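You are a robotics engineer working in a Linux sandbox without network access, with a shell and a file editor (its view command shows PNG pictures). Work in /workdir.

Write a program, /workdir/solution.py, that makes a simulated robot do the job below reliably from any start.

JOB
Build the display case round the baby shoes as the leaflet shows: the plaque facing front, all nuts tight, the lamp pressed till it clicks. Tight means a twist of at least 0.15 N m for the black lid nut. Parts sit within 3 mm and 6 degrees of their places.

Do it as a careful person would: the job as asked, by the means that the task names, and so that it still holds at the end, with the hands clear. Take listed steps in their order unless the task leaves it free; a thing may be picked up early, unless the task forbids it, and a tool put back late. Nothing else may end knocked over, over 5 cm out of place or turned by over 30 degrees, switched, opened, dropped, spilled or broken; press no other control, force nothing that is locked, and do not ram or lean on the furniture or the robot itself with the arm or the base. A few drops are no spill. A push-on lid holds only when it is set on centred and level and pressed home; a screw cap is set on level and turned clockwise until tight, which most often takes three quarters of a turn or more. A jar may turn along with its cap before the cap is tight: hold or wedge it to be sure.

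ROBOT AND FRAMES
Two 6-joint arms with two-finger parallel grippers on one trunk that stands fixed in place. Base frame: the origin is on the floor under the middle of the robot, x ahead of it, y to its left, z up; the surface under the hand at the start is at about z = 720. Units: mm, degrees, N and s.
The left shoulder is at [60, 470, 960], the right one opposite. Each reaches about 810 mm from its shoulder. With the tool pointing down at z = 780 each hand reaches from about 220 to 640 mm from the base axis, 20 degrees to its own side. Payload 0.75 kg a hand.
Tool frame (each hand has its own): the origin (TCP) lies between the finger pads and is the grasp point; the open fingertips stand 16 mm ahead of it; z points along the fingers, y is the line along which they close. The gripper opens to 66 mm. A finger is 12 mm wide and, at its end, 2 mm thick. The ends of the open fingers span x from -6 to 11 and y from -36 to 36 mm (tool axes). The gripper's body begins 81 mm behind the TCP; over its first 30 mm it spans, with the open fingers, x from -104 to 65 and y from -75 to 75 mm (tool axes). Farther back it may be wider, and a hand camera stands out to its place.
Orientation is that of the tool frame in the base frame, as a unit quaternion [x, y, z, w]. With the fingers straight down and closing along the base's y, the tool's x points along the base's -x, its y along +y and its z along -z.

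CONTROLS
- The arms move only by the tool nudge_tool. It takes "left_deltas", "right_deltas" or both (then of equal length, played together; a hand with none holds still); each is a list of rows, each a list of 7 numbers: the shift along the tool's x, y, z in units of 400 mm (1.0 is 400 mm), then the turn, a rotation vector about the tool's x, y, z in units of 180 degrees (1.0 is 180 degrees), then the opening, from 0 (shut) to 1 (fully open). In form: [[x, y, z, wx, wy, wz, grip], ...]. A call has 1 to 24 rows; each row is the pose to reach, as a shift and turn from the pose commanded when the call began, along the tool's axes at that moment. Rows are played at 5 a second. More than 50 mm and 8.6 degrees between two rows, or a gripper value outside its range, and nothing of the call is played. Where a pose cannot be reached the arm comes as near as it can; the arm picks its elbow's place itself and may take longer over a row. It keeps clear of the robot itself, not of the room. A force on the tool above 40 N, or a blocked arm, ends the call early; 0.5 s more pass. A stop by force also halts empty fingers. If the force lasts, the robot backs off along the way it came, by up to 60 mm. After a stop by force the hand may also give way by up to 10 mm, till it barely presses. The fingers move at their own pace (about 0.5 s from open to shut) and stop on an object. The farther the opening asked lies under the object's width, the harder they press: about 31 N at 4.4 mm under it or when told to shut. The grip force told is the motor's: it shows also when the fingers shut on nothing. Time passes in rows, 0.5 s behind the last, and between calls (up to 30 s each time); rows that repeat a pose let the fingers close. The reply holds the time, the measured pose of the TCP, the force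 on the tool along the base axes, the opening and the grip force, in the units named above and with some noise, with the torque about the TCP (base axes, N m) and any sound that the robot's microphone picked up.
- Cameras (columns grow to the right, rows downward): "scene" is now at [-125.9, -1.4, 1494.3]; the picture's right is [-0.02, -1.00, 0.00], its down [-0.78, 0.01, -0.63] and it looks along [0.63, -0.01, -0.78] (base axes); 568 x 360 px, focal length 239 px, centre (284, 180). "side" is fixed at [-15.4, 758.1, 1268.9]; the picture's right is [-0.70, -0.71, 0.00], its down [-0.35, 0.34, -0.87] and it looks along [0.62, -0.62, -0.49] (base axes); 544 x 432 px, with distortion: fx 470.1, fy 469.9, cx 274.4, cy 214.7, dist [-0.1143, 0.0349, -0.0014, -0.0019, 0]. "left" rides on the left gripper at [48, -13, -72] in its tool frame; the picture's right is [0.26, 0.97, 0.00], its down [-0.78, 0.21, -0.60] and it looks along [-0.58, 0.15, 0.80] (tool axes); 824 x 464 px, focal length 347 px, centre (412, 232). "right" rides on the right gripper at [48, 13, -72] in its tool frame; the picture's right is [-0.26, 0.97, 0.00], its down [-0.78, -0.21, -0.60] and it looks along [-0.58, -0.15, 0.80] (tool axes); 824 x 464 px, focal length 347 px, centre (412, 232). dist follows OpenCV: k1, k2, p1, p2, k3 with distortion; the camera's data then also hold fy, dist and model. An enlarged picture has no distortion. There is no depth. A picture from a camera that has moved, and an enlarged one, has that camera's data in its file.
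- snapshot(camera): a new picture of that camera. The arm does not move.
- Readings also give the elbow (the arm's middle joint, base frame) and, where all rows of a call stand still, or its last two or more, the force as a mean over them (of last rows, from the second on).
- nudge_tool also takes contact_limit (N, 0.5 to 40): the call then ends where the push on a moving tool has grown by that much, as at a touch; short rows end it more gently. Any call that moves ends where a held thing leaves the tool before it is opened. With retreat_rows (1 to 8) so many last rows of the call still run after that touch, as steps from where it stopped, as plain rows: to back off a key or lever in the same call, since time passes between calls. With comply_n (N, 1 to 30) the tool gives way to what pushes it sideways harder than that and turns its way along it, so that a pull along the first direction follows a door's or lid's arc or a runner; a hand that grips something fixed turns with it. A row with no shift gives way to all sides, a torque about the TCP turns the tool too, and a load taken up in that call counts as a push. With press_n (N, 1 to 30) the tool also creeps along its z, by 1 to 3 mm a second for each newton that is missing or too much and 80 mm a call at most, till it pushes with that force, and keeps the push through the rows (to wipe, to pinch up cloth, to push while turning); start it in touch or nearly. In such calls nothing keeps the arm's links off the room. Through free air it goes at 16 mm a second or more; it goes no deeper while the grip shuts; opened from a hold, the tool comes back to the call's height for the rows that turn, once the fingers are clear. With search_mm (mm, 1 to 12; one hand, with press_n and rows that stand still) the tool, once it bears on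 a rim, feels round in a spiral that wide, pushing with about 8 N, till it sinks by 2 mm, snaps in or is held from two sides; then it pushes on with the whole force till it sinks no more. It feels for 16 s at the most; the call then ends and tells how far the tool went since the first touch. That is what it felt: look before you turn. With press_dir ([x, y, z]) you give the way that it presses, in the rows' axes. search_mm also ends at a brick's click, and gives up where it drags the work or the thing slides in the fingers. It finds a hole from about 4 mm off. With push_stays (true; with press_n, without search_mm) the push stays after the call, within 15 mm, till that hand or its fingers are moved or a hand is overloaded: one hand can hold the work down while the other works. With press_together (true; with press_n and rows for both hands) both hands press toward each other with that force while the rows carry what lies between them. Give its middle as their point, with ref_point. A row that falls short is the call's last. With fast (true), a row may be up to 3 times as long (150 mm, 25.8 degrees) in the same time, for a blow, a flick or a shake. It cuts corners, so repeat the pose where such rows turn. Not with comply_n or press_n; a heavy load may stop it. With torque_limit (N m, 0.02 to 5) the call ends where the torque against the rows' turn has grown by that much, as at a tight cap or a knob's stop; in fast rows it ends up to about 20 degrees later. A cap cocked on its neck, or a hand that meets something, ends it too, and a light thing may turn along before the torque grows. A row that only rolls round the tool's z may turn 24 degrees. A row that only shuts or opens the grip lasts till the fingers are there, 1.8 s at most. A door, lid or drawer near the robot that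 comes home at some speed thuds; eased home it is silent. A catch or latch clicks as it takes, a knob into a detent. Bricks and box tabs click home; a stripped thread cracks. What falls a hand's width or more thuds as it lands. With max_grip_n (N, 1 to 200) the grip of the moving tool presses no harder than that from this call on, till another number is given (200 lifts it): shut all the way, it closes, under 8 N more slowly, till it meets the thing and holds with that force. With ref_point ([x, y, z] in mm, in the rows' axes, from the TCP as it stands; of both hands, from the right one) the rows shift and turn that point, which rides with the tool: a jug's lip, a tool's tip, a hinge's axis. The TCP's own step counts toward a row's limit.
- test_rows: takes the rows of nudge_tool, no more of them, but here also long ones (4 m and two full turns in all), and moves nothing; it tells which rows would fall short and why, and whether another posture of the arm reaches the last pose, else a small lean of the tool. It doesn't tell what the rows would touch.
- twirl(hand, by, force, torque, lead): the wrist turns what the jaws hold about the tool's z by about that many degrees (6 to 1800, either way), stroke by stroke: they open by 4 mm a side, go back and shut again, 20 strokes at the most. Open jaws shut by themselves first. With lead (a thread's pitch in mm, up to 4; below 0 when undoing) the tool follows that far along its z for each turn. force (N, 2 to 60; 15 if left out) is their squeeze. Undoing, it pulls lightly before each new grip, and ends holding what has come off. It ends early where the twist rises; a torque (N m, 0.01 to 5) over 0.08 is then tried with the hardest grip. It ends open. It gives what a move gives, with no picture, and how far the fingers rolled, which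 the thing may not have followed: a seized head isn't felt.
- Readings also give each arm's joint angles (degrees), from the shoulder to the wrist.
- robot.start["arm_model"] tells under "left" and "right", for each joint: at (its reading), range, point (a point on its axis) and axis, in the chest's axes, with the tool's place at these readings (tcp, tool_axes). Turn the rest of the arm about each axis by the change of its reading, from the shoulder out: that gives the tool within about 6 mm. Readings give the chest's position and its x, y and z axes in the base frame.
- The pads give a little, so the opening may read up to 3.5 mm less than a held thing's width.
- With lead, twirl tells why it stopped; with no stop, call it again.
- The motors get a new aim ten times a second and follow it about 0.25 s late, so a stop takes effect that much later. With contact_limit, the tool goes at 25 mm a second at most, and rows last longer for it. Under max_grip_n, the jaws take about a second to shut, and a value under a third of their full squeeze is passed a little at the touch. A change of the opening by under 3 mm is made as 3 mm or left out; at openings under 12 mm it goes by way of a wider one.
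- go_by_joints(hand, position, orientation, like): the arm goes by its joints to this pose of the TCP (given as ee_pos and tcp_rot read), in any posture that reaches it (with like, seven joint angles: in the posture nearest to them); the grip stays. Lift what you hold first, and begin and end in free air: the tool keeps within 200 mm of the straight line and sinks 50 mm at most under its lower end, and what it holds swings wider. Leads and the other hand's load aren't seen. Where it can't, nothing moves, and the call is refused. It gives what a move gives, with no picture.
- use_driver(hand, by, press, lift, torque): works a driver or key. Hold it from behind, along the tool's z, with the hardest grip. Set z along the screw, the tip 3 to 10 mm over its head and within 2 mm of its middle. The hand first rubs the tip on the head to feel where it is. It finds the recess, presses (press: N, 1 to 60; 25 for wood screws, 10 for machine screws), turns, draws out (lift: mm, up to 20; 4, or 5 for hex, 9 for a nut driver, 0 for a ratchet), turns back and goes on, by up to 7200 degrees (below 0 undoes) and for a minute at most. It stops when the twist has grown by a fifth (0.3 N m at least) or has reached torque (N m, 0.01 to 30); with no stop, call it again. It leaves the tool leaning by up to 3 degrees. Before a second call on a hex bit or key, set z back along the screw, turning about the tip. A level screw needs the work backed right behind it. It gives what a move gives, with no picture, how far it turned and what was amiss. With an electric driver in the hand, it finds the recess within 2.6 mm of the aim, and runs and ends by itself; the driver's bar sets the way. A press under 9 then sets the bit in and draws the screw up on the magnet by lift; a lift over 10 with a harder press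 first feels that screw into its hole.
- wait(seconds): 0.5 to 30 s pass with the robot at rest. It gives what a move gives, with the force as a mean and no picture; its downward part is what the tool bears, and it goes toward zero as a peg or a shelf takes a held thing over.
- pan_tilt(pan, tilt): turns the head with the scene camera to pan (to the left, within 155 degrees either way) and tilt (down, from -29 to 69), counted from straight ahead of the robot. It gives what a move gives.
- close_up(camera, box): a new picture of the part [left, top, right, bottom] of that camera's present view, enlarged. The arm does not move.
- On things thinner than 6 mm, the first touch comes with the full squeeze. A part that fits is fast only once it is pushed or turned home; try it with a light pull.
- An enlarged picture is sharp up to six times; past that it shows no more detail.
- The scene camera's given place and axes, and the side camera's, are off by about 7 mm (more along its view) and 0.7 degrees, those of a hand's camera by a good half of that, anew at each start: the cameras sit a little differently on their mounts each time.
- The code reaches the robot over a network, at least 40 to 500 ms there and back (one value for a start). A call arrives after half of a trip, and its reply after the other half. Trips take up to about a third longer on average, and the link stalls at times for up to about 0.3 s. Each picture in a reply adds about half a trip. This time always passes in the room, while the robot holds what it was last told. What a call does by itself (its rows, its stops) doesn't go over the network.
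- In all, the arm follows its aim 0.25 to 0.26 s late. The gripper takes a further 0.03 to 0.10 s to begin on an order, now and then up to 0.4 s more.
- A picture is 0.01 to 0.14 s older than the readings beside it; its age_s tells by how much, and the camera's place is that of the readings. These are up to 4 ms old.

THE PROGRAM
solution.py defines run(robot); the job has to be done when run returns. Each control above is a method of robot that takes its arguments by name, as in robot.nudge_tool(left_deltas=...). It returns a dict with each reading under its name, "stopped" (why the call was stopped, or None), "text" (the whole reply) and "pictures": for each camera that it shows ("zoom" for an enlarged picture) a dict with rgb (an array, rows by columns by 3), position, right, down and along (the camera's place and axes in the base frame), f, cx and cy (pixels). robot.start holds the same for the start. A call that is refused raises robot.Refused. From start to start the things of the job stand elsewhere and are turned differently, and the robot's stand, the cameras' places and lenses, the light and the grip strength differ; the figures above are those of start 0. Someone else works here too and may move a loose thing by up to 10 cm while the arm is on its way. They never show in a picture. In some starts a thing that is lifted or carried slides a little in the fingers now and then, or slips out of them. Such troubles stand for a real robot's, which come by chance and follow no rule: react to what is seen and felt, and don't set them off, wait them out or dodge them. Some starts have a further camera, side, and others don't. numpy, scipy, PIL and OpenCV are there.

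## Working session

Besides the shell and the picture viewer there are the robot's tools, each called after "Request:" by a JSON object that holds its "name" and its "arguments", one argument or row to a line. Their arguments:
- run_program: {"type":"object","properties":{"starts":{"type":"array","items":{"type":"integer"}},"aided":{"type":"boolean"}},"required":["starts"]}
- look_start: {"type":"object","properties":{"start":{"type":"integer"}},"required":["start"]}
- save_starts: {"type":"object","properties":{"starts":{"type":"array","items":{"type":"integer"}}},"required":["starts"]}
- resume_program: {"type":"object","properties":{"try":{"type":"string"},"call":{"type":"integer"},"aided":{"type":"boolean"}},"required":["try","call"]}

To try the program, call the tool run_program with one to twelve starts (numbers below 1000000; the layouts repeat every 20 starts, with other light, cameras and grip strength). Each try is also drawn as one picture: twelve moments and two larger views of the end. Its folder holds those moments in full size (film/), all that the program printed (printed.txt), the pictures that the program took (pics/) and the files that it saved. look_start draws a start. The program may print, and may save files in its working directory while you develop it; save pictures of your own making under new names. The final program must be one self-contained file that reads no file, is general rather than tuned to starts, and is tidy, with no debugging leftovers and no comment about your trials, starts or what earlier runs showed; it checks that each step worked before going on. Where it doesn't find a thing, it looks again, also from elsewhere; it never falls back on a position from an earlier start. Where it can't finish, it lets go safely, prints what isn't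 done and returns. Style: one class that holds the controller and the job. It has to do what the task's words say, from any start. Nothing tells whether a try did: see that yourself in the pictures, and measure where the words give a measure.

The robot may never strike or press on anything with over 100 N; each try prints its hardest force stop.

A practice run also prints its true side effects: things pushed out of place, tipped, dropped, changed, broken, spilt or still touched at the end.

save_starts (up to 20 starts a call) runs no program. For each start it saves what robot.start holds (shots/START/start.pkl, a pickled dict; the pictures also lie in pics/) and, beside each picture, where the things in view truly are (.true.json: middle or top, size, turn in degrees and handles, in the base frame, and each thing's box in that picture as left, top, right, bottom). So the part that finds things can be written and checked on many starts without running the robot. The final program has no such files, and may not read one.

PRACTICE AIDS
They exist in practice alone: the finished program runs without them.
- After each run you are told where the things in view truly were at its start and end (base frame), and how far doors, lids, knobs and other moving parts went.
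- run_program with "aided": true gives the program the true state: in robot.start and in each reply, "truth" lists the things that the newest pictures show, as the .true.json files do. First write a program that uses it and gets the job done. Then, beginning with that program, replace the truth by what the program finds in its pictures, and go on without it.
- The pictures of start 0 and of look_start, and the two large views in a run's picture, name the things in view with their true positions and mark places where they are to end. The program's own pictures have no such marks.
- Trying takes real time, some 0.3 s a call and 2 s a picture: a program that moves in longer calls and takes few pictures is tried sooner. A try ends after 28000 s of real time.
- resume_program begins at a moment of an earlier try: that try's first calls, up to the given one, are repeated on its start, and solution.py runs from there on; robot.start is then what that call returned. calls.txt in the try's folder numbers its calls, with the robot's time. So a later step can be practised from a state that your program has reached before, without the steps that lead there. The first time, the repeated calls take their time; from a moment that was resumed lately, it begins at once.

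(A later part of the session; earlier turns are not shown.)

```bash
cd /workdir; cat src/f_filter.py
```

```text
# ---------------------------------------------------------------- the robot at work

class DisplayCase:
    """The controller and the job."""

    def __init__(self, robot):
        self.robot = robot
        self.nodes, self.doubt = [], np.zeros((0, 0))
        self.things, self.lost, self.stands, self.mirages = [], [], [], []
        self.base, self.mat, self.head, self.area, self.intent = node(None, shift(), kind=BASE, seen=False), None, None, None, None
        self.clicks = 0
        self.arms = [self.new_arm('left', 1), self.new_arm('right', -1)]
        self.steps = leaflet_steps()

    def new_arm(self, name, side):
        arm = Record(name=name, side=side, shoulder=np.array([60.0, 470.0 * side, 960.0]), seats=[], joints=None, held=None,
                     command=None, in_step=False, opening=OPEN, trim=np.zeros((2, 6)), parked=False, watched=[], shunned=[])
        for link, errors in zip([frame(arm.shoulder)] + LINKS[1:], SEAT_ERRORS):
            arm.seats.append(self.admit(node(arm.seats[-1] if arm.seats else None, link), errors))
        arm.tool = self.admit(node(arm.seats[-1], shift()), POSTURE_ERROR)
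        arm.grip = self.admit(node(arm.tool, frame(PAD)), np.zeros(6))
        self.take_readings(arm, self.robot.start)
        view = as_view(self.robot.start['pictures'][name])
        mount = inverse(forward(arm.shoulder, arm.joints)) @ view.pose
        arm.camera = self.admit(node(arm.tool, mount, name=name, lens=view), [3, 3, 4, 0.4, 0.4, 0.4])
        return arm

    # ------------------------------------------------------------ the filter

    def admit(self, item, errors):
        """Takes a node into the filter, or starts it anew, with these standard errors."""
        if item.slot is None:
            item.slot = slice(len(self.doubt), len(self.doubt) + 6)
            self.nodes.append(item)
            self.doubt = np.pad(self.doubt, (0, 6))
        self.doubt[item.slot] = self.doubt[:, item.slot] = 0
        self.loosen(item, errors)
        return item

    def loosen(self, item, errors):
        self.doubt[item.slot, item.slot] += np.diag(np.square(errors))

    def slopes(self, camera, thing):
        """How the thing's pose, as the camera sees it, follows the errors of all nodes."""
        slopes, to_thing = np.zeros((6, len(self.doubt))), inverse(where(thing))
        for sign, end in ((1, thing), (-1, camera)):
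            for item, pose in chain(end):
                if item.slot is not None:
                    slopes[:, item.slot] += sign * carried_over(to_thing @ pose)
        return slopes

    def sight(self, view, thing, model=None):
        """Fits a thing to a picture, starting from what the filter expects."""
        sort, to_camera = thing.kind, inverse(where(view.camera))
        start, slopes = to_camera @ where(thing), self.slopes(view.camera, thing)
        ray = inverse(start)[:3, 3]
        edge_on = model is None and sort.pane and abs(unit(ray)[1]) < 0.3
        model = sort.profile if edge_on else sort.model if model is None else model
        roughness = 0.35 / np.ptp(model[:, :3], axis=0).max()
        blind = np.array([edge_on, False, edge_on, False, edge_on, sort.period == 0])
        slopes[blind] = 0
        prior = slopes @ self.doubt @ slopes.T + np.diag(np.where(blind, 1.0, [0.15] * 3 + [roughness / DEG] * 3)) ** 2
        prior[:3, :3] += np.outer(ray, ray) * roughness ** 2
        solids = np.vstack([self.obstacles(thing, opaque=True)]
                           + [self.arm_solids(arm, arm.camera is not view.camera) for arm in self.arms if thing.parent is not arm.tool])
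        fit = fit_edges(view, model, start, prior, apply(to_camera, solids), sort.faint)
        fit.slopes, fit.prior, fit.good = slopes, prior, fit.match > (0.5 if edge_on else sort.good) and fit.support > 8
        return fit

    def gain(self, fit):
        return self.doubt @ fit.slopes.T @ np.linalg.inv(fit.prior)

    def believe(self, fit):
        gain = self.gain(fit)
        change = gain @ fit.step
        self.doubt += np.diag((0.03 * change) ** 2) - gain @ (fit.prior - fit.doubt) @ gain.T
        self.doubt = (self.doubt + self.doubt.T) / 2
        for item in self.nodes:
            item.pose = nudged(item.pose, change[item.slot])

    def observe(self, view, thing, loose=None, errors=None, model=None):
        """Corrects the filter by a thing in a picture; tells whether it was there.

        The node loose may have shifted by about errors, which is believed only where it fits the picture clearly better.
        """
        fit = self.sight(view, thing, model)
        if loose is not None and fit.match < 0.8:
            before = self.doubt.copy()
            self.loosen(loose, errors)
            other = self.sight(view, thing, model)
            if other.good and other.match > fit.match + 0.12 and other.support > fit.support + 2:
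                fit = other
            else:
                self.doubt = before
        if fit.good:
            self.believe(fit)
        return fit.good

    # ------------------------------------------------------------ what stands in the room

    def obstacles(self, without=None, opaque=False):
        """The solids of all things but one; with opaque only those that can hide something."""
        solids = [NOTHING]
        for thing in self.things:
            if thing is not without and not (opaque and (thing.kind.clear or thing is self.mat)):
                solids.append(apply(where(thing), thing.kind.solids))
        if not opaque:
            solids += self.stands + [TABLE_TOP, TRUNK, apply(where(self.mat), LEAFLET)]
        return np.vstack(solids)

    def arm_solids(self, arm, whole):
        solids = apply(where(arm.tool), hand_solids(arm.gap, -arm.side))
        forearm = apply(where(arm.seats[2]), block((70, 70, FOREARM + 60), low=-30))
        return np.vstack([solids, forearm]) if whole else solids[:4]

    def snapshot(self, camera, box=None):
        reply = self.robot.snapshot(camera=camera.name) if box is None else self.robot.close_up(camera=camera.name, box=box)
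        view = as_view(reply['pictures'][camera.name if box is None else 'zoom'])
        view.camera = camera
        return view

    def close_up(self, camera, *things):
        """A camera's enlarged picture of these things."""
        corners = np.vstack([apply(where(thing), thing.kind.solids) for thing in things]).reshape(-1, 3)
        pixels = project(camera.lens, apply(inverse(where(camera)), corners))
        size = np.array(camera.lens.image.shape[1::-1], float)
        tile = size * np.clip(np.max((np.ptp(pixels, axis=0) + 8) / size), 1 / 6, 1)
        corner = np.clip((pixels.min(0) + pixels.max(0) - tile) / 2, 0, size - tile)
        return self.snapshot(camera, np.r_[corner, corner + tile].tolist())

    def turn_head(self, pan):
        self.robot.pan_tilt(pan=pan, tilt=52)
        head = node(None, shift(), name='scene')
        head.lens = self.snapshot(head)
        head.pose = head.lens.pose
        self.head = self.admit(head, [7, 7, 10, 0.7, 0.7, 0.7])

    def overview(self):
        """A fine picture of the whole table from the head, with the arms out of the way."""
        for arm in self.arms:
            self.park(arm)
        whole = self.snapshot(self.head)
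        size = np.array(whole.image.shape[1::-1], float)
        tile = size * whole.f / 1000
        corners = np.clip(pixels_of(whole, [[215, 640, TABLE], [215, -640, TABLE], [720, 0, TABLE + 90]]), 1, size - 1)
        low, high = corners.min(0), corners.max(0)
        starts = [np.linspace(low[k], high[k] - tile[k], int(np.ceil((high[k] - low[k]) / tile[k]))) for k in (0, 1)]
        view = mosaic(whole, [self.snapshot(self.head, np.r_[corner, corner + tile].tolist()) for corner in itertools.product(*starts)])
        view.camera = self.head
        return view

    def placed(self, sort=None):
        return [spot for step in self.steps for spot in step if spot.thing is not None and (sort is None or spot.kind is sort)]

    def base_model(self):
        filled = {tuple(spot.seats[0, :2, 3]) for spot in self.placed()}
        return np.vstack(BASE.body + [rows for middle, rows in BASE.hollows.items() if middle not in filled])

    def see_case(self, view):
        """Corrects the filter by the base and its posts; the head, which sees all of it, tells whether it has been pushed."""
        if view.camera is self.head:
            self.base.seen = self.observe(view, self.base, self.base, [4, 4, 0, 0, 0, 2], self.base_model())
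            return self.base.seen
        return any([self.observe(view, self.base, model=self.base_model())] + [self.observe(view, spot.thing) for spot in self.placed(POST)])

    def check(self, view, things):
        """Corrects the filter by a picture; tells for each thing whether it was there."""
        self.see_case(view)
        holders = {id(arm.held): arm for arm in self.arms}
        return np.array([self.observe(view, thing, holders[id(thing)].grip, [3.5, 0, 3.5, 0, 7, 0]) if id(thing) in holders
                         else self.observe(view, thing, thing if thing.parent is None else None, [4, 4, 2.5, 2, 2, 6])
                         for thing in things], bool)

    def look(self, arm, *things):
        return self.check(self.snapshot(arm.camera), things)

    def study(self, arm, *things):
        """Looks at things on or over the base with the watching hand, the head and the working hand."""
        seen = [self.check(self.close_up(other.camera, *other.watched), things) for other in self.arms if other.watched]
        return np.any(seen + [self.check(self.close_up(self.head, self.base, *things), things), self.look(arm, *things)], 0)

    def picture_of(self, points, sides):
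        """A picture of these points from the hand that can see them best from one of these sides, or None."""
        stand = self.vantage(self.arms, points, sides)
        if stand is None:
            return None
        self.make_way(stand.arm)
        stand.arm.opening = OPEN
        self.travel(stand.arm, stand.pose)
        return self.snapshot(stand.arm.camera)

    def still_there(self, thing):
        """Looks at a thing once more: with the head while the arms are out of the way, and then with a hand from the side."""
        for arm in self.arms:
            self.park(arm)
        if self.check(self.close_up(self.head, self.base, thing), [thing])[0]:
            return True
        at = where(thing)
        view = self.picture_of(apply(at, thing.kind.solids[0]), [Z + at[:3, 1], Z - at[:3, 1]])
        return view is not None and self.check(view, [thing])[0]

    # ------------------------------------------------------------ finding things

    def standing(self):
        solids = [apply(where(thing), thing.kind.solids) for thing in self.things if thing is not self.mat]
        return np.vstack(solids + [apply(where(self.mat), LEAFLET)])

    def stances(self, sort, pose, eye, leans):
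        """How a thing may truly rest that looks from the eye as if it had this pose: on the mat, beside it or aslant."""
        middle, own, floor, mat = apply(pose, Z * sort.height / 2), pose[:3, :3], lowest(sort, pose), where(self.mat)
        margins = MAT_SIZE / 2 - np.abs(apply(inverse(mat), middle)[:2])
        floors = [level for level, possible in ((floor, margins.min() > -8), (floor - MAT_HEIGHT, margins.min() < -4)) if possible]
        turns = range(0, 180, 12) if sort is LID else [0] if np.abs(own[2]).max() > 0.99 else []
        flat = [(spin(Z, turn) @ pose, level) for level in floors for turn in turns]
        aslant = [(spin(axis, lean) @ pose, floors[-1]) for axis in own.T if abs(axis[2]) < 0.1 for lean in leans]
        if sort.tumbles and -sort.width - 6 < margins.min() < 10:
            across = mat[:3, margins.argmin()]
            rim_axis = np.cross(Z, across) * np.sign((middle - mat[:3, 3]) @ across)
            aslant += [(spin(rim_axis, lean) @ upright, TABLE) for lean in (20, 38) for upright in (pose, mat)]
        for ways, errors in ((flat, ([[5, 5, 0.4], [0.3, 0.3, 4]] @ np.abs(own)).ravel()), (aslant, [4, 4, 2, 7, 7, 7])):
            for turned, level in ways:
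                turned = frame(middle, turned[:3, :3]) @ shift(z=-sort.height / 2)
                slide = (middle - eye) * (level - lowest(sort, turned)) / (middle - eye)[2]
                yield Record(pose=frame(slide) @ turned, errors=errors, aslant=ways is aslant)

    def candidates(self, view, sort, area, count, fallen):
        """Lists of stances in which things of a kind may rest; the likelier lists come first."""
        base = where(self.base)
        floors = [(area, TABLE + MAT_HEIGHT + sort.raised, self.standing())]
        top = np.array([np.maximum(area[0], base[:2, 3] - [80, 115]), np.minimum(area[1], base[:2, 3] + [80, 115])])
        if (sort.tumbles or fallen) and np.all(top[1] - top[0] > 20):
            floors.append((top, base[2, 3] + ROOF * len(self.placed(LID)), NOTHING))
        for (area, level, taken), tip in itertools.product(floors, (0,) + sort.topples * fallen):
            side = spin(X, -tip) @ shift(z=-sort.height / 2)
            side[2, 3] -= lowest(sort, side)
            mark = moved(sort.model if fallen and sort is PLAQUE else sort.mark, side)
            period = 180 if sort is PLAQUE else 360 if tip else 0 if sort is LID else sort.period
            stride = min(15.0, 2.4 * sort.grain / np.ptp(mark[:, :2], axis=0).max() / DEG)
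            square, every = (np.arange(0, max(period, 1), step) + yaw_of(base) for step in (90, stride))
            for yaws in [every] if fallen or len(every) < 8 else [square, every]:
                poses = likely_poses(view, mark, sort.grain, area, level, yaws, count, taken)
                yield [stance for rank, pose in enumerate(poses) for stance in
                       self.stances(sort, pose @ side, view.pose[:3, 3], range(-22, 23, 11) if fallen and rank < 4 else [])]

    def can_rest(self, sort, pose, aslant):
        """Whether a thing has room at this pose and, if it is aslant, something to lean on."""
        solids = apply(pose, sort.solids)
        props = np.vstack([self.standing(), *self.stands, apply(where(self.mat), MAT.solids) - 5 * Z])
        return clearance(solids, self.standing()) > (-7 if aslant else -1) and (not aslant or clearance(solids, props) < 3.5)

    def doubted(self, thing, pose):
        """Whether a thing has been looked for in vain at about this place."""
        return any(sort is thing.kind and np.linalg.norm(pose[:3, 3] - point) < 12 for sort, point in self.mirages)

    def find(self, view, sort, area):
        """Looks in a picture for the lost things of a kind; in an unlikely place one has to show plainly."""
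        missing = [thing for thing in self.lost if thing.kind is sort]
        fallen = any(thing.known for thing in missing)
        view.pose, models = where(view.camera), [sort.portrait] + [sort.model] * (fallen and sort is PLAQUE)

        def fitted(pose, stance):
            thing = missing[0]
            thing.pose = pose
            if sort is PLAQUE and not brassy(view, pose) or clearance(apply(pose, sort.solids), self.standing()) < -10:
                return None
            fit = max((self.sight(view, self.admit(thing, stance.errors), model) for model in models), key=lambda fit: fit.match)
            fit.found, fit.stance = nudged(pose, self.gain(fit)[thing.slot] @ fit.step), stance
            far = all(other.known and np.linalg.norm(fit.found[:2, 3] - other.last) > 170 for other in missing)
            unlikely = far or self.doubted(thing, fit.found) or sort.pane and thing.home is not None
            fit.worth = fit.match - 0.07 * stance.aslant
            shows = fit.worth > (0.82 if unlikely else sort.sure) and fit.support > 12
            return fit if shows and self.can_rest(sort, fit.found, stance.aslant) else None

        batches = self.candidates(view, sort, area, 2 * len(missing) + (4 if sort.width > 30 else 10), fallen)
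        for stances in [sum(batches, [])] if fallen else batches:
            for first in sorted((fit for stance in stances if (fit := fitted(stance.pose, stance))), key=lambda fit: -fit.worth):
                flip = true_way_round(view, where(view.camera) @ first.pose) if sort is PLAQUE else shift()
                if fit := fitted(first.found @ flip, first.stance):
                    self.believe(fit)
                    self.enter(missing.pop(0))
                    self.note('found', sort.name, self.on_base(self.things[-1])[:3, 3], where(self.things[-1])[:3, 2], where(self.things[-1])[:3, 1], view.camera.name, fit.match, fit.support, fit.stance.aslant)
                    if not missing:
                        return

    def enter(self, thing):
        """Counts a found thing among the known ones."""
        self.lost = [other for other in self.lost if other is not thing]
        self.things.append(thing)
        self.stands.append(NOTHING if thing.known else apply(where(thing), thing.kind.stand_solids))
        thing.known = True

    def find_lost(self, view, area):
        for sort, _ in KIT:
            if any(thing.kind is sort for thing in self.lost):
                self.find(view, sort, area)

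    def lose(self, thing):
        """Strikes a thing from the known ones, so that it is searched for."""
        thing.parent, thing.pose = None, where(thing)
        thing.last, thing.sought = thing.pose[:2, 3], False
        self.things = [other for other in self.things if other is not thing]
        self.lost.append(thing)

    def give_up_on(self, thing):
        """Loses a thing and doubts the place where it seemed to be."""
        self.mirages.append((thing.kind, where(thing)[:3, 3]))
        self.lose(thing)

    def look_in_rack(self, pane):
        """Looks for a fallen pane in its rack, along which it may have slid; if it does not show, the fingers may still tell."""
        pane.pose = pane.home
        self.enter(self.admit(pane, [12, 0.5, 0.3, 0.3, 0.3, 0.5]))
        if not self.still_there(pane) and self.doubted(pane, pane.home):
            self.lose(pane)

    def search(self):
        """Looks for the lost things with the head, and then with the hands, outwards from where they were last."""
        for thing in list(self.lost):
            if thing.kind.pane and thing.home is not None:
                self.look_in_rack(thing)
        view = self.overview()
        self.see_case(view)
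        self.find_lost(view, self.area)
        low, high = self.area
        points = [np.array([x, y]) for x in np.linspace(low[0] + 70, high[0] - 70, 3) for y in np.linspace(low[1] + 70, high[1] - 70, 7)]
        while self.lost and points:
            points.sort(key=lambda point: min(np.linalg.norm(point - thing.last) for thing in self.lost))
            point = points.pop(0)
            view = self.picture_of(np.c_[point + rectangle(120, 120), np.full(4, TABLE + 20)], [Z])
            if view is not None:
                self.see_case(view)
                self.find_lost(view, [np.maximum(point - 100, low), np.minimum(point + 100, high)])
        for thing in self.lost:
            thing.sought, self.mirages = True, []

    def find_base(self, view, yaws):
        """Looks for the base all over the table; tells whether it is there."""
        last, model, fits = self.base.pose, self.base_model(), []
        view.pose = where(view.camera)
        for pose in likely_poses(view, model, BASE.grain, [(250, -350), (700, 350)], TABLE + MAT_HEIGHT + BASE_HEIGHT, yaws, 3):
            self.base.pose = pose
            fits.append((self.sight(view, self.admit(self.base, [8, 8, 0.1, 0.03, 0.03, 4]), model), pose))
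        fit, pose = max(fits, key=lambda entry: entry[0].match)
        self.base.pose = pose if fit.good else last
        if fit.good:
            self.believe(fit)
        return fit.good

    def regain_base(self):
        if not self.see_case(self.close_up(self.head, self.base)):
            if not self.find_base(self.overview(), yaw_of(where(self.base)) + np.arange(-60, 61, 6)):
                raise RuntimeError('the base is not in sight')

    def survey(self):
        """Finds the base, the mat and the parts that the head can see."""
        for pan in (0, 10, -10):
            self.turn_head(pan)
            view = self.overview()
            if self.find_base(view, np.arange(0, 360, 6)):
                break
        else:
            raise RuntimeError('the base is not in sight')
        self.things.append(self.base)
        self.mat = self.admit(node(None, where(self.base) @ shift(33.5, 0, -BASE_HEIGHT), kind=MAT), [6, 6, 0.1, 0.03, 0.03, 1])
        self.observe(view, self.mat)
        self.things.append(self.mat)
        corners = apply(where(self.mat), MAT.solids[0])[:, :2]
        self.area = np.array([np.maximum(corners.min(0) - [45, 110], [195, -680]), corners.max(0) + [40, 110]])
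        for sort, count in KIT:
            for _ in range(count):
                self.lose(node(None, shift(self.area[0, 0]), kind=sort, known=False, home=None))
        self.find_lost(view, self.area)
```

```bash
cd /workdir; cat src/d_views.py; cat dev/test_fall.py; cat dev/test_letter.py | head -60
```

```text
# ---------------------------------------------------------------- pictures

def as_view(picture):
    left, _, right = np.linalg.svd(np.array([picture['right'], picture['down'], picture['along']], float).T)
    return Record(image=picture['rgb'], f=picture['f'], centre=np.array([picture['cx'], picture['cy']]) - 0.5,
                  pose=frame(picture['position'], left @ right))


def pixels_of(view, points):
    return project(view, apply(inverse(view.pose), points))


def mosaic(whole, tiles):
    """One finer picture, made from a camera's whole view and enlarged parts of it."""
    def lens(view):
        return np.array([[view.f, 0, view.centre[0]], [0, view.f, view.centre[1]], [0, 0, 1]]) @ view.pose[:3, :3].T

    zoom = tiles[0].f / whole.f
    fine = Record(f=tiles[0].f, centre=(whole.centre + 0.5) * zoom - 0.5, pose=whole.pose)
    size = tuple(int(side * zoom) for side in whole.image.shape[1::-1])
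    coarse = cv2.warpPerspective(whole.image, lens(fine) @ np.linalg.inv(lens(whole)), size, flags=cv2.INTER_CUBIC)
    fine.image = coarse.copy()
    for tile in tiles:
        warp = lens(fine) @ np.linalg.inv(lens(tile))
        part = cv2.warpPerspective(tile.image, warp, size, flags=cv2.INTER_CUBIC, borderMode=cv2.BORDER_REPLICATE)
        inside = cv2.warpPerspective(np.ones(tile.image.shape[:2], np.uint8), warp, size, flags=cv2.INTER_NEAREST) > 0
        fine.image[inside] = np.clip(part[inside] * (coarse[inside].mean(0) / part[inside].mean(0)), 0, 255)
    return fine


def edge_map(view, scale):
    """The view shrunk by this scale, with the direction of each pixel's colour slope in place of its colour."""
    small = cv2.resize(view.image, None, fx=scale, fy=scale, interpolation=cv2.INTER_AREA)
    small = cv2.GaussianBlur(np.log(small.astype(np.float32) + 20), (0, 0), 0.8)
    slopes = np.dstack([cv2.Sobel(small, cv2.CV_32F, *order, scale=1 / 8) for order in ((1, 0), (0, 1))])
    slopes /= np.sqrt(np.sum(slopes ** 2, 2, keepdims=True) + 0.04 ** 2)
    return Record(image=slopes, f=view.f * scale, centre=(view.centre + 0.5) * scale - 0.5, pose=view.pose)


def likely_poses(view, model, grain, area, height, yaws, count, taken=NOTHING):
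    """Upright poses at which the model's edges meet the picture's, best first.

    They lie within area (least and greatest x and y), but not where the solids taken stand.
    """
    low, high = np.array(area, float)
    distance = np.linalg.norm(np.r_[(low + high) / 2, height] - view.pose[:3, 3])
    slopes = edge_map(view, min(1.0, distance / view.f / grain * 1.5))
    to_camera, limit = inverse(view.pose), np.array(slopes.image.shape[1::-1]) - 1
    cells = np.ceil((high - low) / (distance / 3)).astype(int)
    size = (high - low) / cells
    offsets = np.array(np.meshgrid(*[np.arange(-side / 2, side / 2, grain) for side in size], [0.0])).reshape(3, -1).T
    moves = (offsets @ to_camera[:3, :3].T).astype(np.float32)
    extent = np.ptp(model[:, :3], axis=0).max() * slopes.f / distance
    random, found = np.random.default_rng(0), []
    for cell in np.ndindex(*cells):
        middle, free = low + size * (np.array(cell) + 0.5), np.ones(len(moves), bool)
        for corner, sides in zip(taken[:, 0, :2], taken[:, 1:3, :2] - taken[:, :1, :2]):
            shares = (middle + offsets[:, :2] - corner) @ np.linalg.pinv(sides)
            free &= np.any((shares < 0) | (shares > 1), 1)
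        for yaw in yaws:
            pose = shift(*middle, height) @ spin(Z, yaw)
            samples = visible_samples(slopes, model, to_camera @ pose, NOTHING, max(extent / 20, 1.5), whole=True)
            tones = np.where(samples.tones.any(1, keepdims=True), unit(samples.tones), BRIGHT)
            wanted = (samples.normals[:, :, None] * tones[:, None]).reshape(-1, 6).astype(np.float32)
            points = apply(to_camera @ pose, samples.points).astype(np.float32)
            chosen, order = np.flatnonzero(free), random.permutation(len(points))
            for some, keep in ((order[:14], len(moves) // 25 + 1), (order, 10 * count)):
                pixels = np.clip(np.rint(project(slopes, points[some] + moves[chosen, None])), 0, limit).astype(int)
                answer = np.einsum('ijk,jk->ij', slopes.image[pixels[..., 1], pixels[..., 0]], wanted[some])
                answer = np.where(samples.tones[some].any(1), answer, np.abs(answer) - 0.1)
                score = answer @ samples.weights[some] / max(samples.weights[some].sum(), 1e-6)
                best = np.argsort(-score)[:keep]
                chosen, score = chosen[best], score[best]
            found.append(np.c_[score, middle + offsets[chosen, :2], np.full(len(score), yaw)])
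    found, poses = np.vstack(found), []
    while len(poses) < count and len(found):
        _, x, y, yaw = found[found[:, 0].argmax()]
        poses.append(shift(x, y, height) @ spin(Z, yaw))
        found = found[np.hypot(found[:, 1] - x, found[:, 2] - y) > 4 * grain]
    return poses


def colours_at(view, points):
    """The logarithms of a picture's colours at a grid of points."""
    return np.log(cv2.remap(view.image, pixels_of(view, points).astype(np.float32), None, cv2.INTER_LINEAR) + 20.0)


def brassy(view, pose):
    """Whether a picture is yellower than wood where a plaque at this pose would be."""
    colours = colours_at(view, apply(pose, [[(x, 0, z) for x in range(-12, 13, 6)] for z in range(12, 31, 6)]))
    return np.percentile(colours[..., 1] - colours[..., 2], 70) > 0.6


def lettering(view, pose):
    """How much the light varies in a picture where a plaque at this pose has its first word; 0 if it faces away."""
    points = np.array([[(x, -2, z) for x in np.arange(-11, 11, 0.5)] for z in np.arange(21, 27, 0.5)])
    light = colours_at(view, apply(pose, points)).mean(2)
    return np.std(light - cv2.blur(light, (13, 1))) * (unit(apply(inverse(pose), view.pose[:3, 3]))[1] < -0.2)


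def true_way_round(view, pose):
    """The half turn, if any, that puts a plaque fitted at this pose the way round that its lettering tells.

    If its back shows, it is taken to stand upright or to have fallen forwards.
    """
    flips = [shift(z=16) @ turn @ shift(z=-16) for turn in (shift(), spin(X, 180), spin(Y, 180), spin(Z, 180))]
    flips = [flip for flip in flips if (pose @ flip)[2, 2] > -0.5]
    shows = [lettering(view, pose @ flip) for flip in flips]
    if max(shows) > 0.03:
        return flips[np.argmax(shows)]
    return max(flips, key=lambda flip: unit((inverse(pose @ flip) @ view.pose)[:3, 3])[1] * 3 - (pose @ flip)[0, 2])
"""replays the first overview after each drop: python3 dev/test_fall.py 023_start304 ..."""
exec(open('/workdir/dev/ovs.py').read())
import re
def scenes(run):
    d='/workdir/runs/'+run; L=open(d+'/log.txt').read().splitlines(); o,_=overviews(run)
    cks=sorted(int(f.split('ck')[-1][:-4]) for f in glob.glob(d+'/ck*.pkl')); M=pickle.load(open(d+'/moves.pkl','rb'))
    for i,l in enumerate(L):
        m=re.match(r'\[(\d+) t\d+\] DROP ([a-z ]+) \[([^\]]*)\]',l)
        if not m or 'pane' in m[2]: continue
        n=int(m[1]); at=np.array(m[3].split(),float); ck=max(c for c in cks if c<n)
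        closed=int(re.match(r'\[(\d+)',[x for x in L[:i] if 'closed off' in x][-1])[1]); mv=[x for x in M if x['n']<=closed][-1]
        j=load(run,ck); j.mirages=[]; arm=j.arms[mv['arm']=='right']; tcp=forward(arm.shoulder,mv['got'])[:3,3]
        th=min([t for t in j.things if t.kind.name==m[2] and t.parent is None],key=lambda t:np.linalg.norm(where(t)[:2,3]-tcp[:2]),default=None)
        if th is None: continue
        k=min([k for k in o if k>n],default=None)
        if k is None: continue
        v=overview(o[k]); v.camera=j.head
        for a in j.arms:
            a.joints=backward(a.shoulder,shift(300,520*a.side,1020)@DOWN)
            for s,ax,q in zip(a.seats,JOINT_AXES,a.joints): s.turn=spin(ax,q)
        j.lost=[]; th.home=where(th); j.lose(th); th.last=at[:2]; j.see_case(v)
        after=[x for x in L[i+2:] if re.search('found|SETBACK|closed off',x)][:2]
        spot=[p for st in j.steps for p in st if p.kind is th.kind and p.thing is None][0]
        yield n,j,v,th,spot,after
if __name__=='__main__':
  for run in sys.argv[1:]:
    run,*only=run.split(':')
    for n,j,v,th,spot,after in scenes(run):
        if only and str(n) not in only: continue
        got=[]; j.note=lambda *a:got.append(a); t=time.time(); j.find_lost(v,j.area); t=time.time()-t
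        old=re.search(r'found [a-z ]+\[([^\]]*)\] \[([^\]]*)\].* (\w+ [\d.]+) [\d.]+$',after[0]) if after else None
        good=old is not None and len(after)>1 and 'closed' in after[1]
        new=got[0] if got else None
        same=good and new is not None and np.linalg.norm(apply(j.on_base(th),Z*th.kind.height/2)-np.array(old[1].split(),float)-np.array(old[2].split(),float)*th.kind.height/2)<4
        if same: print(run[-3:],n,th.kind.name,'same',f'{new[6]:.2f} h{new[8]} {t:.0f}s',flush=True); continue
        p=j.plan([th],spot) if new else None
        print(run[-3:],n,th.kind.name,'NEW',new and (apply(where(th),Z*th.kind.height/2),new[3],new[4],round(new[6],2),new[8]),f'{t:.0f}s','plan',p and (p.arm.name,round(p.cost,1),p.passing is not None,p.spot is not spot),'| old',old and (old[1],old[2],old[3]),good,flush=True)
import sys,time,glob,pickle
sys.path.insert(0,'/workdir/dev'); sys.path.insert(0,'/workdir')
from ovw import pic,overview_files
src=''.join(open(f).read() for f in sorted(glob.glob('/workdir/src/[a-i]_*.py'))); exec(compile(src,'sol','exec'))
np.set_printoptions(precision=1,suppress=True,linewidth=200)
start=pickle.load(open('/workdir/shots/0/start.pkl','rb'))
class T(DisplayCase):
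    def note(self,*a):
        if a[0]=='lettering' or a[0]=='found' and a[1]=='plaque': print('   ',*a,end='')
    def turn_head(self,pan): pass
    def overview(self):
        v=self.v; self.head=self.head or self.admit(node(None,v.pose,name='scene',lens=v),[7,7,10,.7,.7,.7]); v.camera=self.head
        for a in self.arms:
            a.joints=backward(a.shoulder,shift(300,520*a.side,1020)@DOWN)
            for s,ax,q in zip(a.seats,JOINT_AXES,a.joints): s.turn=spin(ax,q)
        return v
def surveyed(d):
    V=[as_view(pic(f)) for f in overview_files(d)]; j=T(Record(start=start)); j.v=mosaic(V[0],V[1:]); j.survey(); return j
if __name__=='__main__':
  KIT[:]=[(PLAQUE,1)]
  for d in sum([sorted(glob.glob('/workdir/runs/'+a)) for a in sys.argv[1:]],[]):
    try: print(d[-12:],end=''); j=surveyed(d); print(' front',where(j.things[2])[:3,1]*-1)
    except Exception as e: print(repr(e))
```

```bash
cd /workdir; cat src/i_skills.py
```

```text
    # ------------------------------------------------------------ taking things

    def calibrate(self, arm):
        """Measures the arm against the base, and the camera against the fingers."""
        fingers = node(arm.tool, shift(), kind=kind('fingers', finger_edges(OPEN), [NOTHING], 360, good=0.7))
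        toward = unit(np.r_[where(self.base)[:2, 3] - arm.shoulder[:2], 0])
        heading, seen, views = np.arctan2(toward[1], toward[0]) / DEG, 0, []
        self.make_way(arm)
        for back, height, yaw, tilt, arm.opening in ((170, 190, 0, 0, OPEN), (90, 150, 50, -5, 40), (20, 170, 150, -25, 24),
                                                     (110, 150, -55, 10, OPEN)):
            turn = spin(Z, heading + yaw * arm.side) @ spin(Y, -tilt) @ DOWN
            self.travel(arm, frame(where(self.base)[:3, 3] - back * toward + height * Z) @ turn)
            views.append((self.snapshot(arm.camera), finger_edges(arm.gap)))
            seen += self.see_case(views[-1][0])
        views.sort(key=lambda entry: -self.sight(entry[0], fingers, entry[1]).match)
        if sum(self.observe(view, fingers, model=model) for view, model in views) == 0 or seen < 2:
            raise RuntimeError(f'the {arm.name} hand does not see its fingers and the base')

    def settle(self, arm, goal):
        for _ in range(3):
            if np.linalg.norm(self.miss(arm, goal)[:3]) > 2:
                self.follow(arm, [goal])

    def reach_for(self, arm, thing, grasp, opening, distances):
        """Brings the open fingers round a thing, looking at it from these distances on the way; tells whether it was there.

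        A clear pane may not show edge on, so that is left to the fingers to tell.
        """
        def goal(distance):
            return self.within_reach(arm, self.leaned(arm, where(thing) @ grasp) @ shift(z=-distance))

        arm.opening, self.intent = OPEN if thing.parent is None else opening, (arm, goal(0))
        self.travel(arm, goal(distances[0]))
        for distance in distances[1:] + (7,):
            if not self.look(arm, thing)[0] and thing.parent is None and not (thing.kind.pane and thing.kind.clear):
                return False
            arm.opening = opening
            self.move(arm, goal(distance), pace=16)
        self.move(arm, goal(0), pace=8)
        self.settle(arm, goal(0))
        if np.linalg.norm(self.miss(arm, goal(0))[:3]) > 4.5:
            raise RuntimeError(f'the fingers do not get round the {thing.kind.name}')
        return True

    def squeeze(self, arm, sort, grasp):
        """Shuts the fingers; tells whether such a thing is between them."""
        self.set_opening(arm, 0)
        return least_gap(sort) < arm.gap < span(sort, grasp) * 1.45 + 3

    def attach(self, arm, thing, grasp):
        """Takes a thing to be held by the shut fingers, which have drawn it to their middle."""
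        off = step_between(shift(), frame(-PAD) @ inverse(where(arm.tool)) @ where(thing) @ grasp @ frame(PAD))
        slopes = self.slopes(arm.tool, thing)[0]
        lengthwise = np.abs(grasp[0, :3]) * np.sqrt(slopes @ self.doubt @ slopes) * thing.kind.pane
        self.note('  closed off', off, 'gap', arm.gap, 'force', arm.reply[arm.name + '_grip_force'], lengthwise)
        thing.parent, thing.pose, arm.held = arm.grip, frame(-PAD) @ inverse(grasp), thing
        arm.grip.pose = nudged(frame(PAD), off * [1, 0, 1, 0, 1, 0])
        self.admit(thing, np.zeros(6))
        self.admit(arm.grip, [*np.maximum([1.0, 0.4, 1.0], lengthwise), 1 + 30 * abs(grasp[2, 1]), 2.0, 1.0 if thing.kind.period else 0.1])

    def pick(self, plan):
        """Takes a thing and lifts it; at a flat one the fingertips go down until they touch the floor."""
        arm, thing, sort = plan.arm, plan.thing, plan.thing.kind
        above, deeper = sort.height - plan.grasp[2, 3] + 28, 2.5 * (span(sort, plan.grasp) != sort.width)
        grasp = frame(-deeper * where(thing)[2, :3]) @ plan.grasp
        self.make_way(arm)
        if not (self.reach_for(arm, thing, grasp, plan.opening, (above + 45, above)) and self.squeeze(arm, sort, grasp)):
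            self.give_up_on(thing)
            raise RuntimeError(f'the {sort.name} is not where it was')
        if thing.home is None:
            thing.home = where(thing)
        self.attach(arm, thing, plan.grasp)
        self.move(arm, self.within_reach(arm, shift(z=35) @ where(arm.tool)), pace=10)
        self.look(arm, thing)

    def withdraw(self, arm, distance):
        """Opens the fingers where they press on something, and draws them back."""
        if arm.opening < arm.gap - 1.5:
            self.set_opening(arm, arm.gap + 10)
        self.move(arm, self.within_reach(arm, where(arm.tool) @ shift(z=-distance)), pace=16, learn=False)

    def pass_on(self, giver, passing):
        taker, thing = passing.arm, giver.held
        self.travel(giver, passing.meeting @ self.in_hand(giver))
        self.study(giver, thing)
        self.reach_for(taker, thing, passing.grasp, opening_for(thing.kind, passing.grasp), (60, 35))
        if not self.squeeze(taker, thing.kind, passing.grasp):
            raise RuntimeError(f'the {taker.name} hand missed the {thing.kind.name}')
        self.attach(taker, thing, passing.grasp)
        giver.held = None
        self.set_opening(giver, giver.gap + 20)
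        self.withdraw(giver, 60)
        self.make_way(taker)
        self.look(taker, thing)

    # ------------------------------------------------------------ putting things in

    def in_hand(self, arm):
        """The tool's pose in the frame of the thing that it holds."""
        return inverse(arm.grip.pose @ arm.held.pose)

    def carrying(self, arm, pose):
        """The tool's pose when the thing that it holds has this pose in the base's frame."""
        return where(self.base) @ pose @ self.in_hand(arm)

    def on_base(self, thing):
        return inverse(where(self.base)) @ where(thing)

    def offset(self, thing, seat):
        """The step from a seat to where the thing's middle is, in the base's axes."""
        middle = frame(seat[:3, 3] + thing.kind.height / 2 * Z)
        return step_between(middle, self.on_base(thing) @ inverse(seat) @ middle)

    def guided(self, spot, seat):
        """The seat, moved as far as the parts that form its opening lie off their own."""
        if not spot.guides:
            return seat
        level = seat[2, 3] + spot.depth
        meant = np.array([np.r_[guide.seats[0, :2, 3], level] for guide in spot.guides])
        found = np.array([apply(self.on_base(guide.thing), Z * (level - guide.seats[0, 2, 3])) for guide in spot.guides])
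        turn = np.cross(unit(meant[0] - meant[-1]), unit(found[0] - found[-1]))[2]
        return shift(*(found - meant).mean(0)[:2]) @ seat @ frame(turn=Z * turn)

    def touched(self, arm):
        """Allows for what may have given way at a touch."""
        self.loosen(self.base, [0.3, 0.3, 0, 0, 0, 0.15])
        self.loosen(arm.grip, [0.15, 0, 0.15, 0.1, 1.8 if arm.held.kind.pane else 0.6, 0.1])
        for guide in self.other(arm).watched[1:]:
            self.loosen(guide, [0.1, 0.1, 0.1, 0.15, 0.15, 0.6])

    def watch(self, arm, guides):
        """Turns the other hand's camera on the face of the held pane, which its own hand sees only edge on."""
        other, pane = self.other(arm), arm.held
        half = pane.kind.solids[..., 0].max()
        points = apply(where(pane), list(itertools.product((-half, half), (0,), (-84, -54, -24, 16))))
        stand = self.vantage([other], points, [side * where(pane)[:3, 1] + Z / 2 for side in (1, -1)], arm)
        self.note('  watch', stand and (apply(inverse(where(pane)) @ stand.pose, other.camera.pose[:3, 3]), stand.pose[:3, 3]))
        if stand is not None:
            other.opening = OPEN
            self.travel(other, stand.pose)
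            self.look(other, pane)
            other.watched = [pane] + guides

    def feel_in(self, arm, up, down, feet, spread, pivot=(0, 0, 0)):
        """Lowers the held thing from the pose up to the pose down until its feet go in; tells whether they did.

        Each try is made where the opening most likely lies, given where the feet have met its rim so far. spread is the
        doubt about the opening, as a shift along the thing's x and y and a turn about the pivot.
        """
        thing, feet = arm.held, np.array(feet, float)
        about = up @ frame(pivot)
        draws = np.random.default_rng(0).normal(size=(300, 3)) * spread * np.repeat([1, 2], 150)[:, None]
        guesses = [about @ shift(x, y) @ spin(Z, yaw) @ inverse(about) for x, y, yaw in np.vstack([np.zeros(3), draws])]
        openings = np.array([apply(guess @ down, feet)[:, :2] for guess in guesses])
        near = np.exp(-np.linalg.norm(openings[:, None] - openings, axis=3).max(2) ** 2 / thing.kind.play ** 2 / 2)
        odds, sunk = np.ones(len(guesses)), apply(down, feet)[:, 2].mean() + 2.6
        for attempt in range(12):
            aside = guesses[(near @ odds).argmax() if attempt else 0]
            self.follow(arm, [self.carrying(arm, shift(z=2.5) @ aside @ up)], learn=attempt == 0)
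            self.follow(arm, [self.carrying(arm, aside @ up)])
            self.follow(arm, self.line(self.carrying(arm, aside @ up), self.carrying(arm, aside @ down), 3), learn=False)
            self.touched(arm)
            if thing.kind.pane or attempt % 4 == 3:
                self.study(arm, thing)
            landed = apply(self.on_base(thing), feet)
            self.note('  hop', attempt, 'aim', (apply(aside @ down, feet) - apply(down, feet))[0, :2], 'landed', (landed - apply(down, feet)).ravel(), 'F', arm.reply[arm.name + '_force'], 'grip', step_between(frame(PAD), arm.grip.pose))
            if landed[:, 2].mean() < sunk:
                return True
            odds *= 1 - 0.85 * np.exp(-(np.linalg.norm(openings - landed[:, :2], axis=2).max(1) / thing.kind.play) ** 4)
        return False

    def feel_in_level(self, arm, seat, mouth):
        feet = arm.held.kind.feet
        yaw = 0.5 / np.abs(feet).max() / DEG if len(feet) > 1 else 0
        return self.feel_in(arm, shift(z=mouth + 2) @ seat, shift(z=mouth - 4.5) @ seat, feet, [0.5, 0.5, yaw])

    def feel_in_by_ends(self, arm, seat, mouth):
        """Puts one corner of a pane into its groove, holds it in there and lowers the other."""
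        half = arm.held.kind.solids[..., 0].max()

        def leaning(end, along, height, rise):
            return seat @ shift(end * half + end * along, 0, mouth + height) @ spin(Y, end * rise / (2 * half) / DEG) @ shift(-end * half)

        end = min((1, -1), key=lambda end: self.strain(arm, self.carrying(arm, leaning(end, 0, 4, 10))))
        first, second = (end * half, 0, 0), (-end * half, 0, 0)
        return (self.feel_in(arm, leaning(end, -1.0, 2, 10), leaning(end, -1.0, -5, 10), [first], [0.3, 0.6, 0])
                and self.feel_in(arm, leaning(end, 1.0, -6, 8.5), leaning(end, 1.0, -6, 0), [second], [0, 0, 0.35 / half / DEG], first))

    def lower(self, arm, seat, height, floor):
        """Lowers the held thing in steps to this height over its seat, or onto the floor; tells whether it came along."""
        thing, now = arm.held, self.offset(arm.held, seat)[2]
        for goal in np.linspace(now, height, int(np.ceil(max(now - height, 1) / 14)) + 1)[1:]:
            for push in (0, 5):
                self.move(arm, self.carrying(arm, shift(z=goal - push) @ seat), pace=6, learn=False)
                self.touched(arm)
                if thing.kind.pane or push:
                    self.study(arm, thing)
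                self.note('  lower', goal - push, self.offset(thing, seat), 'F', arm.reply[arm.name + '_force'])
                if self.offset(thing, seat)[2] < max(goal + 3.5, floor + 2.5):
                    break
            else:
                return False
        return True

    def hover(self, arm, spot, seat, height):
        """Holds the thing this high over its seat and measures it there."""
        self.move(arm, self.within_reach(arm, self.carrying(arm, shift(z=height) @ seat)), pace=8)
        self.study(arm, *[guide.thing for guide in spot.guides], arm.held)

    def insert(self, arm, spot, seat):
        """Brings the held thing down into its seat."""
        thing, guides = arm.held, [guide.thing for guide in spot.guides]
        by_ends, self.intent = len(guides) == 2, (arm, self.carrying(arm, seat))
        self.travel(arm, self.carrying(arm, shift(z=spot.depth + 30) @ seat))
        self.study(arm, *guides, thing)
        if spot.mouths and not self.base.seen:
            raise RuntimeError('the base is not where it was')
        if by_ends:
            self.watch(arm, guides)
        self.hover(arm, spot, seat, spot.depth + (16 if by_ends else 10))
        if not spot.mouths and not self.lower(arm, seat, -2.5, 4):
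            raise RuntimeError(f'something is in the way of the {thing.kind.name}')
        for mouth, height in zip(spot.mouths, [mouth + 5 for mouth in spot.mouths[1:]] + [spot.rest - 2.5]):
            for attempt in range(4):
                if attempt or by_ends or mouth < spot.depth:
                    self.hover(arm, spot, seat, mouth + 8)
                feel_in = self.feel_in_by_ends if by_ends else self.feel_in_level
                if feel_in(arm, self.guided(spot, seat), mouth) and self.lower(arm, seat, height, spot.rest):
                    break
                if not by_ends and abs(self.offset(thing, seat)[2] - mouth) < 4:
                    mouth = self.offset(thing, seat)[2]
            else:
                self.move(arm, self.within_reach(arm, self.carrying(arm, shift(z=spot.depth + 15) @ seat)), pace=8)
                raise RuntimeError(f'the {thing.kind.name} does not go in')
        self.note('seated', self.offset(thing, seat))

    def release(self, arm):
        """Takes the push off the held thing, lets it go, draws back and looks where it stays."""
        self.send(arm, [self.aim_for(arm, arm.joints, np.zeros(6))] * 2)
        thing, depth, arm.held = arm.held, arm.held.kind.height - self.in_hand(arm)[2, 3], None
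        thing.parent, thing.pose = self.base, self.on_base(thing)
        self.admit(thing, [1, 1, 1, 1, 1, 1.5])
        self.withdraw(arm, depth + 36)
        self.set_opening(arm, max(arm.opening, 40))
        self.loosen(self.base, [0.5, 0.5, 0, 0, 0, 0.3])
        return self.study(arm, thing)[0]

    def sits(self, thing, spot):
        """Whether a thing lies in its place."""
        off = min((self.offset(thing, seat) for seat in spot.seats), key=lambda off: abs(off[5]))
        self.note('released', off)
        return np.hypot(*off[:2]) < 3.5 and off[2] < spot.rest + 3 and np.hypot(*off[3:5]) < 6 and (abs(off[5]) < 6 or not spot.kind.period)

    def level(self, thing, seat):
        """Takes a released thing to lie flat at the height of this seat."""
        thing.pose = shift(*thing.pose[:2, 3], seat[2, 3]) @ spin(Z, yaw_of(thing.pose))
        self.admit(thing, [1, 1, 0.3, 0.2, 0.2, 1])

    def leave_loose(self, thing):
        thing.parent, thing.pose = None, where(thing)
        self.admit(thing, [1.5, 1.5, 0.7, 0.7, 0.7, 2])

    def set_aside(self, arm):
        """Puts the held thing back in its stand, or else on the nearest free spot."""
        thing, sort, obstacles = arm.held, arm.held.kind, self.obstacles(arm.held)
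        poses = sorted(self.free_spots(thing), key=lambda pose: np.linalg.norm(pose[:3, 3] - where(thing)[:3, 3]))
        spots = [self.resting_place(sort, thing.home, sort.stand_solids[..., 2].max())] if len(sort.stand_solids) else []
        spots += [self.resting_place(sort, pose @ spin(Z, turn)) for pose in poses for turn in (0, 180)]
        options = ((spot, seat) for spot in spots for seat in spot.seats for tool in [self.carrying(arm, seat)]
                   if self.strain(arm, np.array([tool, shift(z=30) @ tool])).max() < 2
                   and self.crowding(arm, [tool], arm.gap + 9, obstacles) < np.inf)
        for spot, seat in itertools.islice(options, 3):
            try:
                self.insert(arm, spot, seat)
                break
            except RuntimeError:
                if arm.held is None:
                    raise
        else:
            self.lower(arm, self.on_base(thing), -200, -200)
        self.release(arm)
        self.leave_loose(thing)

    # ------------------------------------------------------------ the job

    def loose_things(self, *sorts):
        """The things of these kinds that are not built in yet, after a look for those that are lost."""
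        def loose():
            return [thing for thing in self.things if thing.parent is None and any(thing.kind is sort for sort in sorts)]

        if not loose() or not all(thing.sought for thing in self.lost):
            self.search()
        return loose()

    def carry(self, plan):
        """Takes a thing to the plan's place and lets it go there."""
        arm, thing = plan.arm, plan.thing
        self.pick(plan)
        if plan.passing is not None:
            self.pass_on(arm, plan.passing)
            arm = plan.passing.arm
        self.insert(arm, plan.spot, plan.seat)
        if not self.release(arm) and not self.still_there(thing):
            self.lose(thing)
            raise RuntimeError(f'the {thing.kind.name} is gone from where it was put')

    def park_thing(self, plan):
        self.carry(plan)
        self.level(plan.thing, plan.seat)
        self.leave_loose(plan.thing)

    def clear_site(self):
        """Moves the small parts that the case would wall in."""
        for thing in self.loose_things(NUT, LAMP):
            if self.walled_in(thing) and (plan := self.escape_plan(thing)):
                self.note('ESCAPE', plan.arm.name, plan.cost, plan.seat[:3, 3])
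                self.park_thing(plan)

    def fill(self, spot):
        """Brings a part to its place, by way of a resting place or the other hand where it has to."""
        for _ in range(4):
            things = self.loose_things(spot.kind)
            plan = self.plan(things, spot)
            if plan is None:
                for thing in things:
                    self.give_up_on(thing)
                break
            if plan.spot is not spot:
                self.park_thing(plan)
                continue
            self.carry(plan)
            if not self.sits(plan.thing, spot):
                self.leave_loose(plan.thing)
                raise RuntimeError(f'the {spot.kind.name} does not sit in its place')
            if spot.kind is LID:
                self.level(plan.thing, plan.seat)
            spot.thing = plan.thing
            return
        raise RuntimeError(f'no {spot.kind.name} is found within reach')

    def tighten(self, spot):
        """Screws a nut down in long strokes until it resists, and then in short ones until the twist stays high."""
        nut, plan = spot.thing, self.turning_plan(spot)
        if plan is None:
            raise RuntimeError('no hand can turn the nut')
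        arm, grasps, opening = plan.arm, plan.grasps, NUT.width + 12
        self.note('TURN', arm.name, 'tilt', -np.degrees(np.arcsin(np.hypot(*grasps[0][:2, 2]))), 'rows', len(grasps) - 1)
        self.make_way(arm)
        stroke, resists, twists = None, False, []
        while spot.turned < 3000:
            nut.pose = shift(z=spot.rest) @ spot.seats[0]
            self.admit(nut, [0.3, 0.3, 0.7, 0.2, 0.2, 0])
            if stroke is None:
                self.reach_for(arm, nut, grasps[0], opening, (45, 25))
            else:
                self.follow(arm, list(where(nut) @ stroke[-2::-1]))
                self.look(arm, nut)
                self.settle(arm, where(nut) @ grasps[0])
            if not self.squeeze(arm, NUT, grasps[0]):
                raise RuntimeError('the fingers missed the nut')
            stroke, before = grasps[:4] if resists else grasps, where(arm.tool)
            reply = self.follow(arm, list(where(nut) @ stroke[1:]), learn=False, torque_limit=1.0 if resists else 0.2)
            angle, twist = max((30 - yaw_of(where(arm.tool) @ inverse(before))) % 360 - 30, 1), reply[arm.name + '_torque'][2]
            self.note('  stroke', angle, spot.turned, 'z', self.offset(nut, spot.seats[0]), 'gap', arm.gap, arm.reply[arm.name + '_force'], arm.reply[arm.name + '_torque'], reply['stopped'])
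            spot.turned, spot.rest = spot.turned + max(angle, 30), max(spot.rest - angle / 360, 0)
            twists = twists + [twist] if resists else []
            resists = 'torque' in (reply['stopped'] or '') or twist > (0.13 if resists else 0.19)
            tight = resists and len(twists) >= (2 if spot.rest < 0.7 else 8) and np.mean(twists[-2:]) > (0.18 if len(twists) < 8 else 0.13)
            self.loosen(self.base, [0.2, 0.2, 0, 0, 0, 0.15])
            self.set_opening(arm, opening)
            if tight or reply['stopped']:
                stroke = None
                self.withdraw(arm, 40)
                self.loosen(self.base, [1.5, 1.5, 0, 0, 0, 0.7])
                self.study(arm, nut)
            if tight:
                return
        raise RuntimeError('the nut does not get tight')

    def press(self, spot):
        """Presses the lamp with the shut fingertips, harder each time, until its click has been heard."""
        lamp = spot.thing
        touches = np.array([shift(z=LAMP.height) @ spin(Z, turn) @ spin(Y, -tilt) @ DOWN @ shift(-PAD[0], 0, -16)
                            for turn in range(0, 360, 15) for tilt in range(-45, 1, 5)])
        poses = frame(where(lamp)[:3, 3]) @ touches
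        costs = np.array([np.maximum(self.strain(arm, poses), self.strain(arm, shift(z=25) @ poses)) for arm in self.arms])
        side, index = np.unravel_index(np.argmin(costs + 8 * (1 + touches[:, 2, 2])), costs.shape)
        arm = self.arms[side]

        def touch(height):
            return frame(where(lamp)[:3, 3] + height * Z) @ touches[index]

        self.make_way(arm)
        arm.opening, self.intent = 0, (arm, touch(0))
        self.travel(arm, touch(25))
        self.study(arm, lamp)
        self.move(arm, touch(4), touch(0), pace=5)
        for push in (8, 14, 20, 26, 32):
            self.send(arm, [self.aim_for(arm, self.joints_for(arm, touch(-2)), np.eye(6)[1], push)] * 3)
            self.note('  press', push, self.miss(arm, touch(0)), arm.reply[arm.name + '_force'], 'clicks', self.clicks)
            if self.clicks and push >= 20:
                break
        self.move(arm, touch(35), pace=6, learn=False)
        if not self.clicks:
            raise RuntimeError('the lamp does not click')

    def free_hands(self):
        """Draws the empty hands back, and sets down what a hand holds."""
        for arm in self.arms:
            if arm.held is None and not arm.parked:
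                self.withdraw(arm, 45)
        for arm in self.arms:
            if arm.held is not None:
                self.make_way(arm)
                self.set_aside(arm)

    def persist(self, work, *arguments, tries=8):
        """Does a piece of work; after a setback it begins again, and shuns the pose that it was making for."""
        for attempt in range(tries):
            try:
                self.intent = None
                if attempt:
                    self.free_hands()
                    self.regain_base()
                return work(*arguments)
            except (RuntimeError, self.robot.Refused) as error:
                setback = error
                print(f'Setback: {setback}.')
                self.note('SETBACK', setback)
                self.loosen(self.base, [2, 2, 0, 0, 0, 1])
                if self.intent is not None:
                    self.intent[0].shunned.append(self.intent[1])
        raise RuntimeError(setback)

    def complete(self, spot):
        """Fills a place and fastens its part; a part that has come off since an earlier attempt is fetched anew."""
        if spot.thing is not None and not self.still_there(spot.thing):
            self.lose(spot.thing)
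            spot.thing = None
        if spot.thing is None:
            self.clicks, spot.turned, spot.rest = 0, 0.0, spot.proud
            self.fill(spot)
        if spot.kind is NUT:
            self.tighten(spot)
        if spot.kind is LAMP:
            self.press(spot)
        spot.done = True

    def stand_clear(self):
        self.free_hands()
        for arm in self.arms:
            self.park(arm)

    def build(self):
        spots = [spot for step in self.steps for spot in step]
        try:
            self.survey()
            for arm in self.arms:
                self.persist(self.calibrate, arm, tries=2)
            self.persist(self.clear_site)
            for spot in spots:
                self.persist(self.complete, spot)
        except (RuntimeError, self.robot.Refused) as error:
            print(f'Giving up: {error}.')
        try:
            self.persist(self.stand_clear, tries=3)
        except RuntimeError:
            print('The hands could not be drawn clear.')
        undone = [spot.kind.name for spot in spots if not spot.done]
        print('Not done: ' + ', '.join(undone) + '.' if undone else 'The display case is built.')
```

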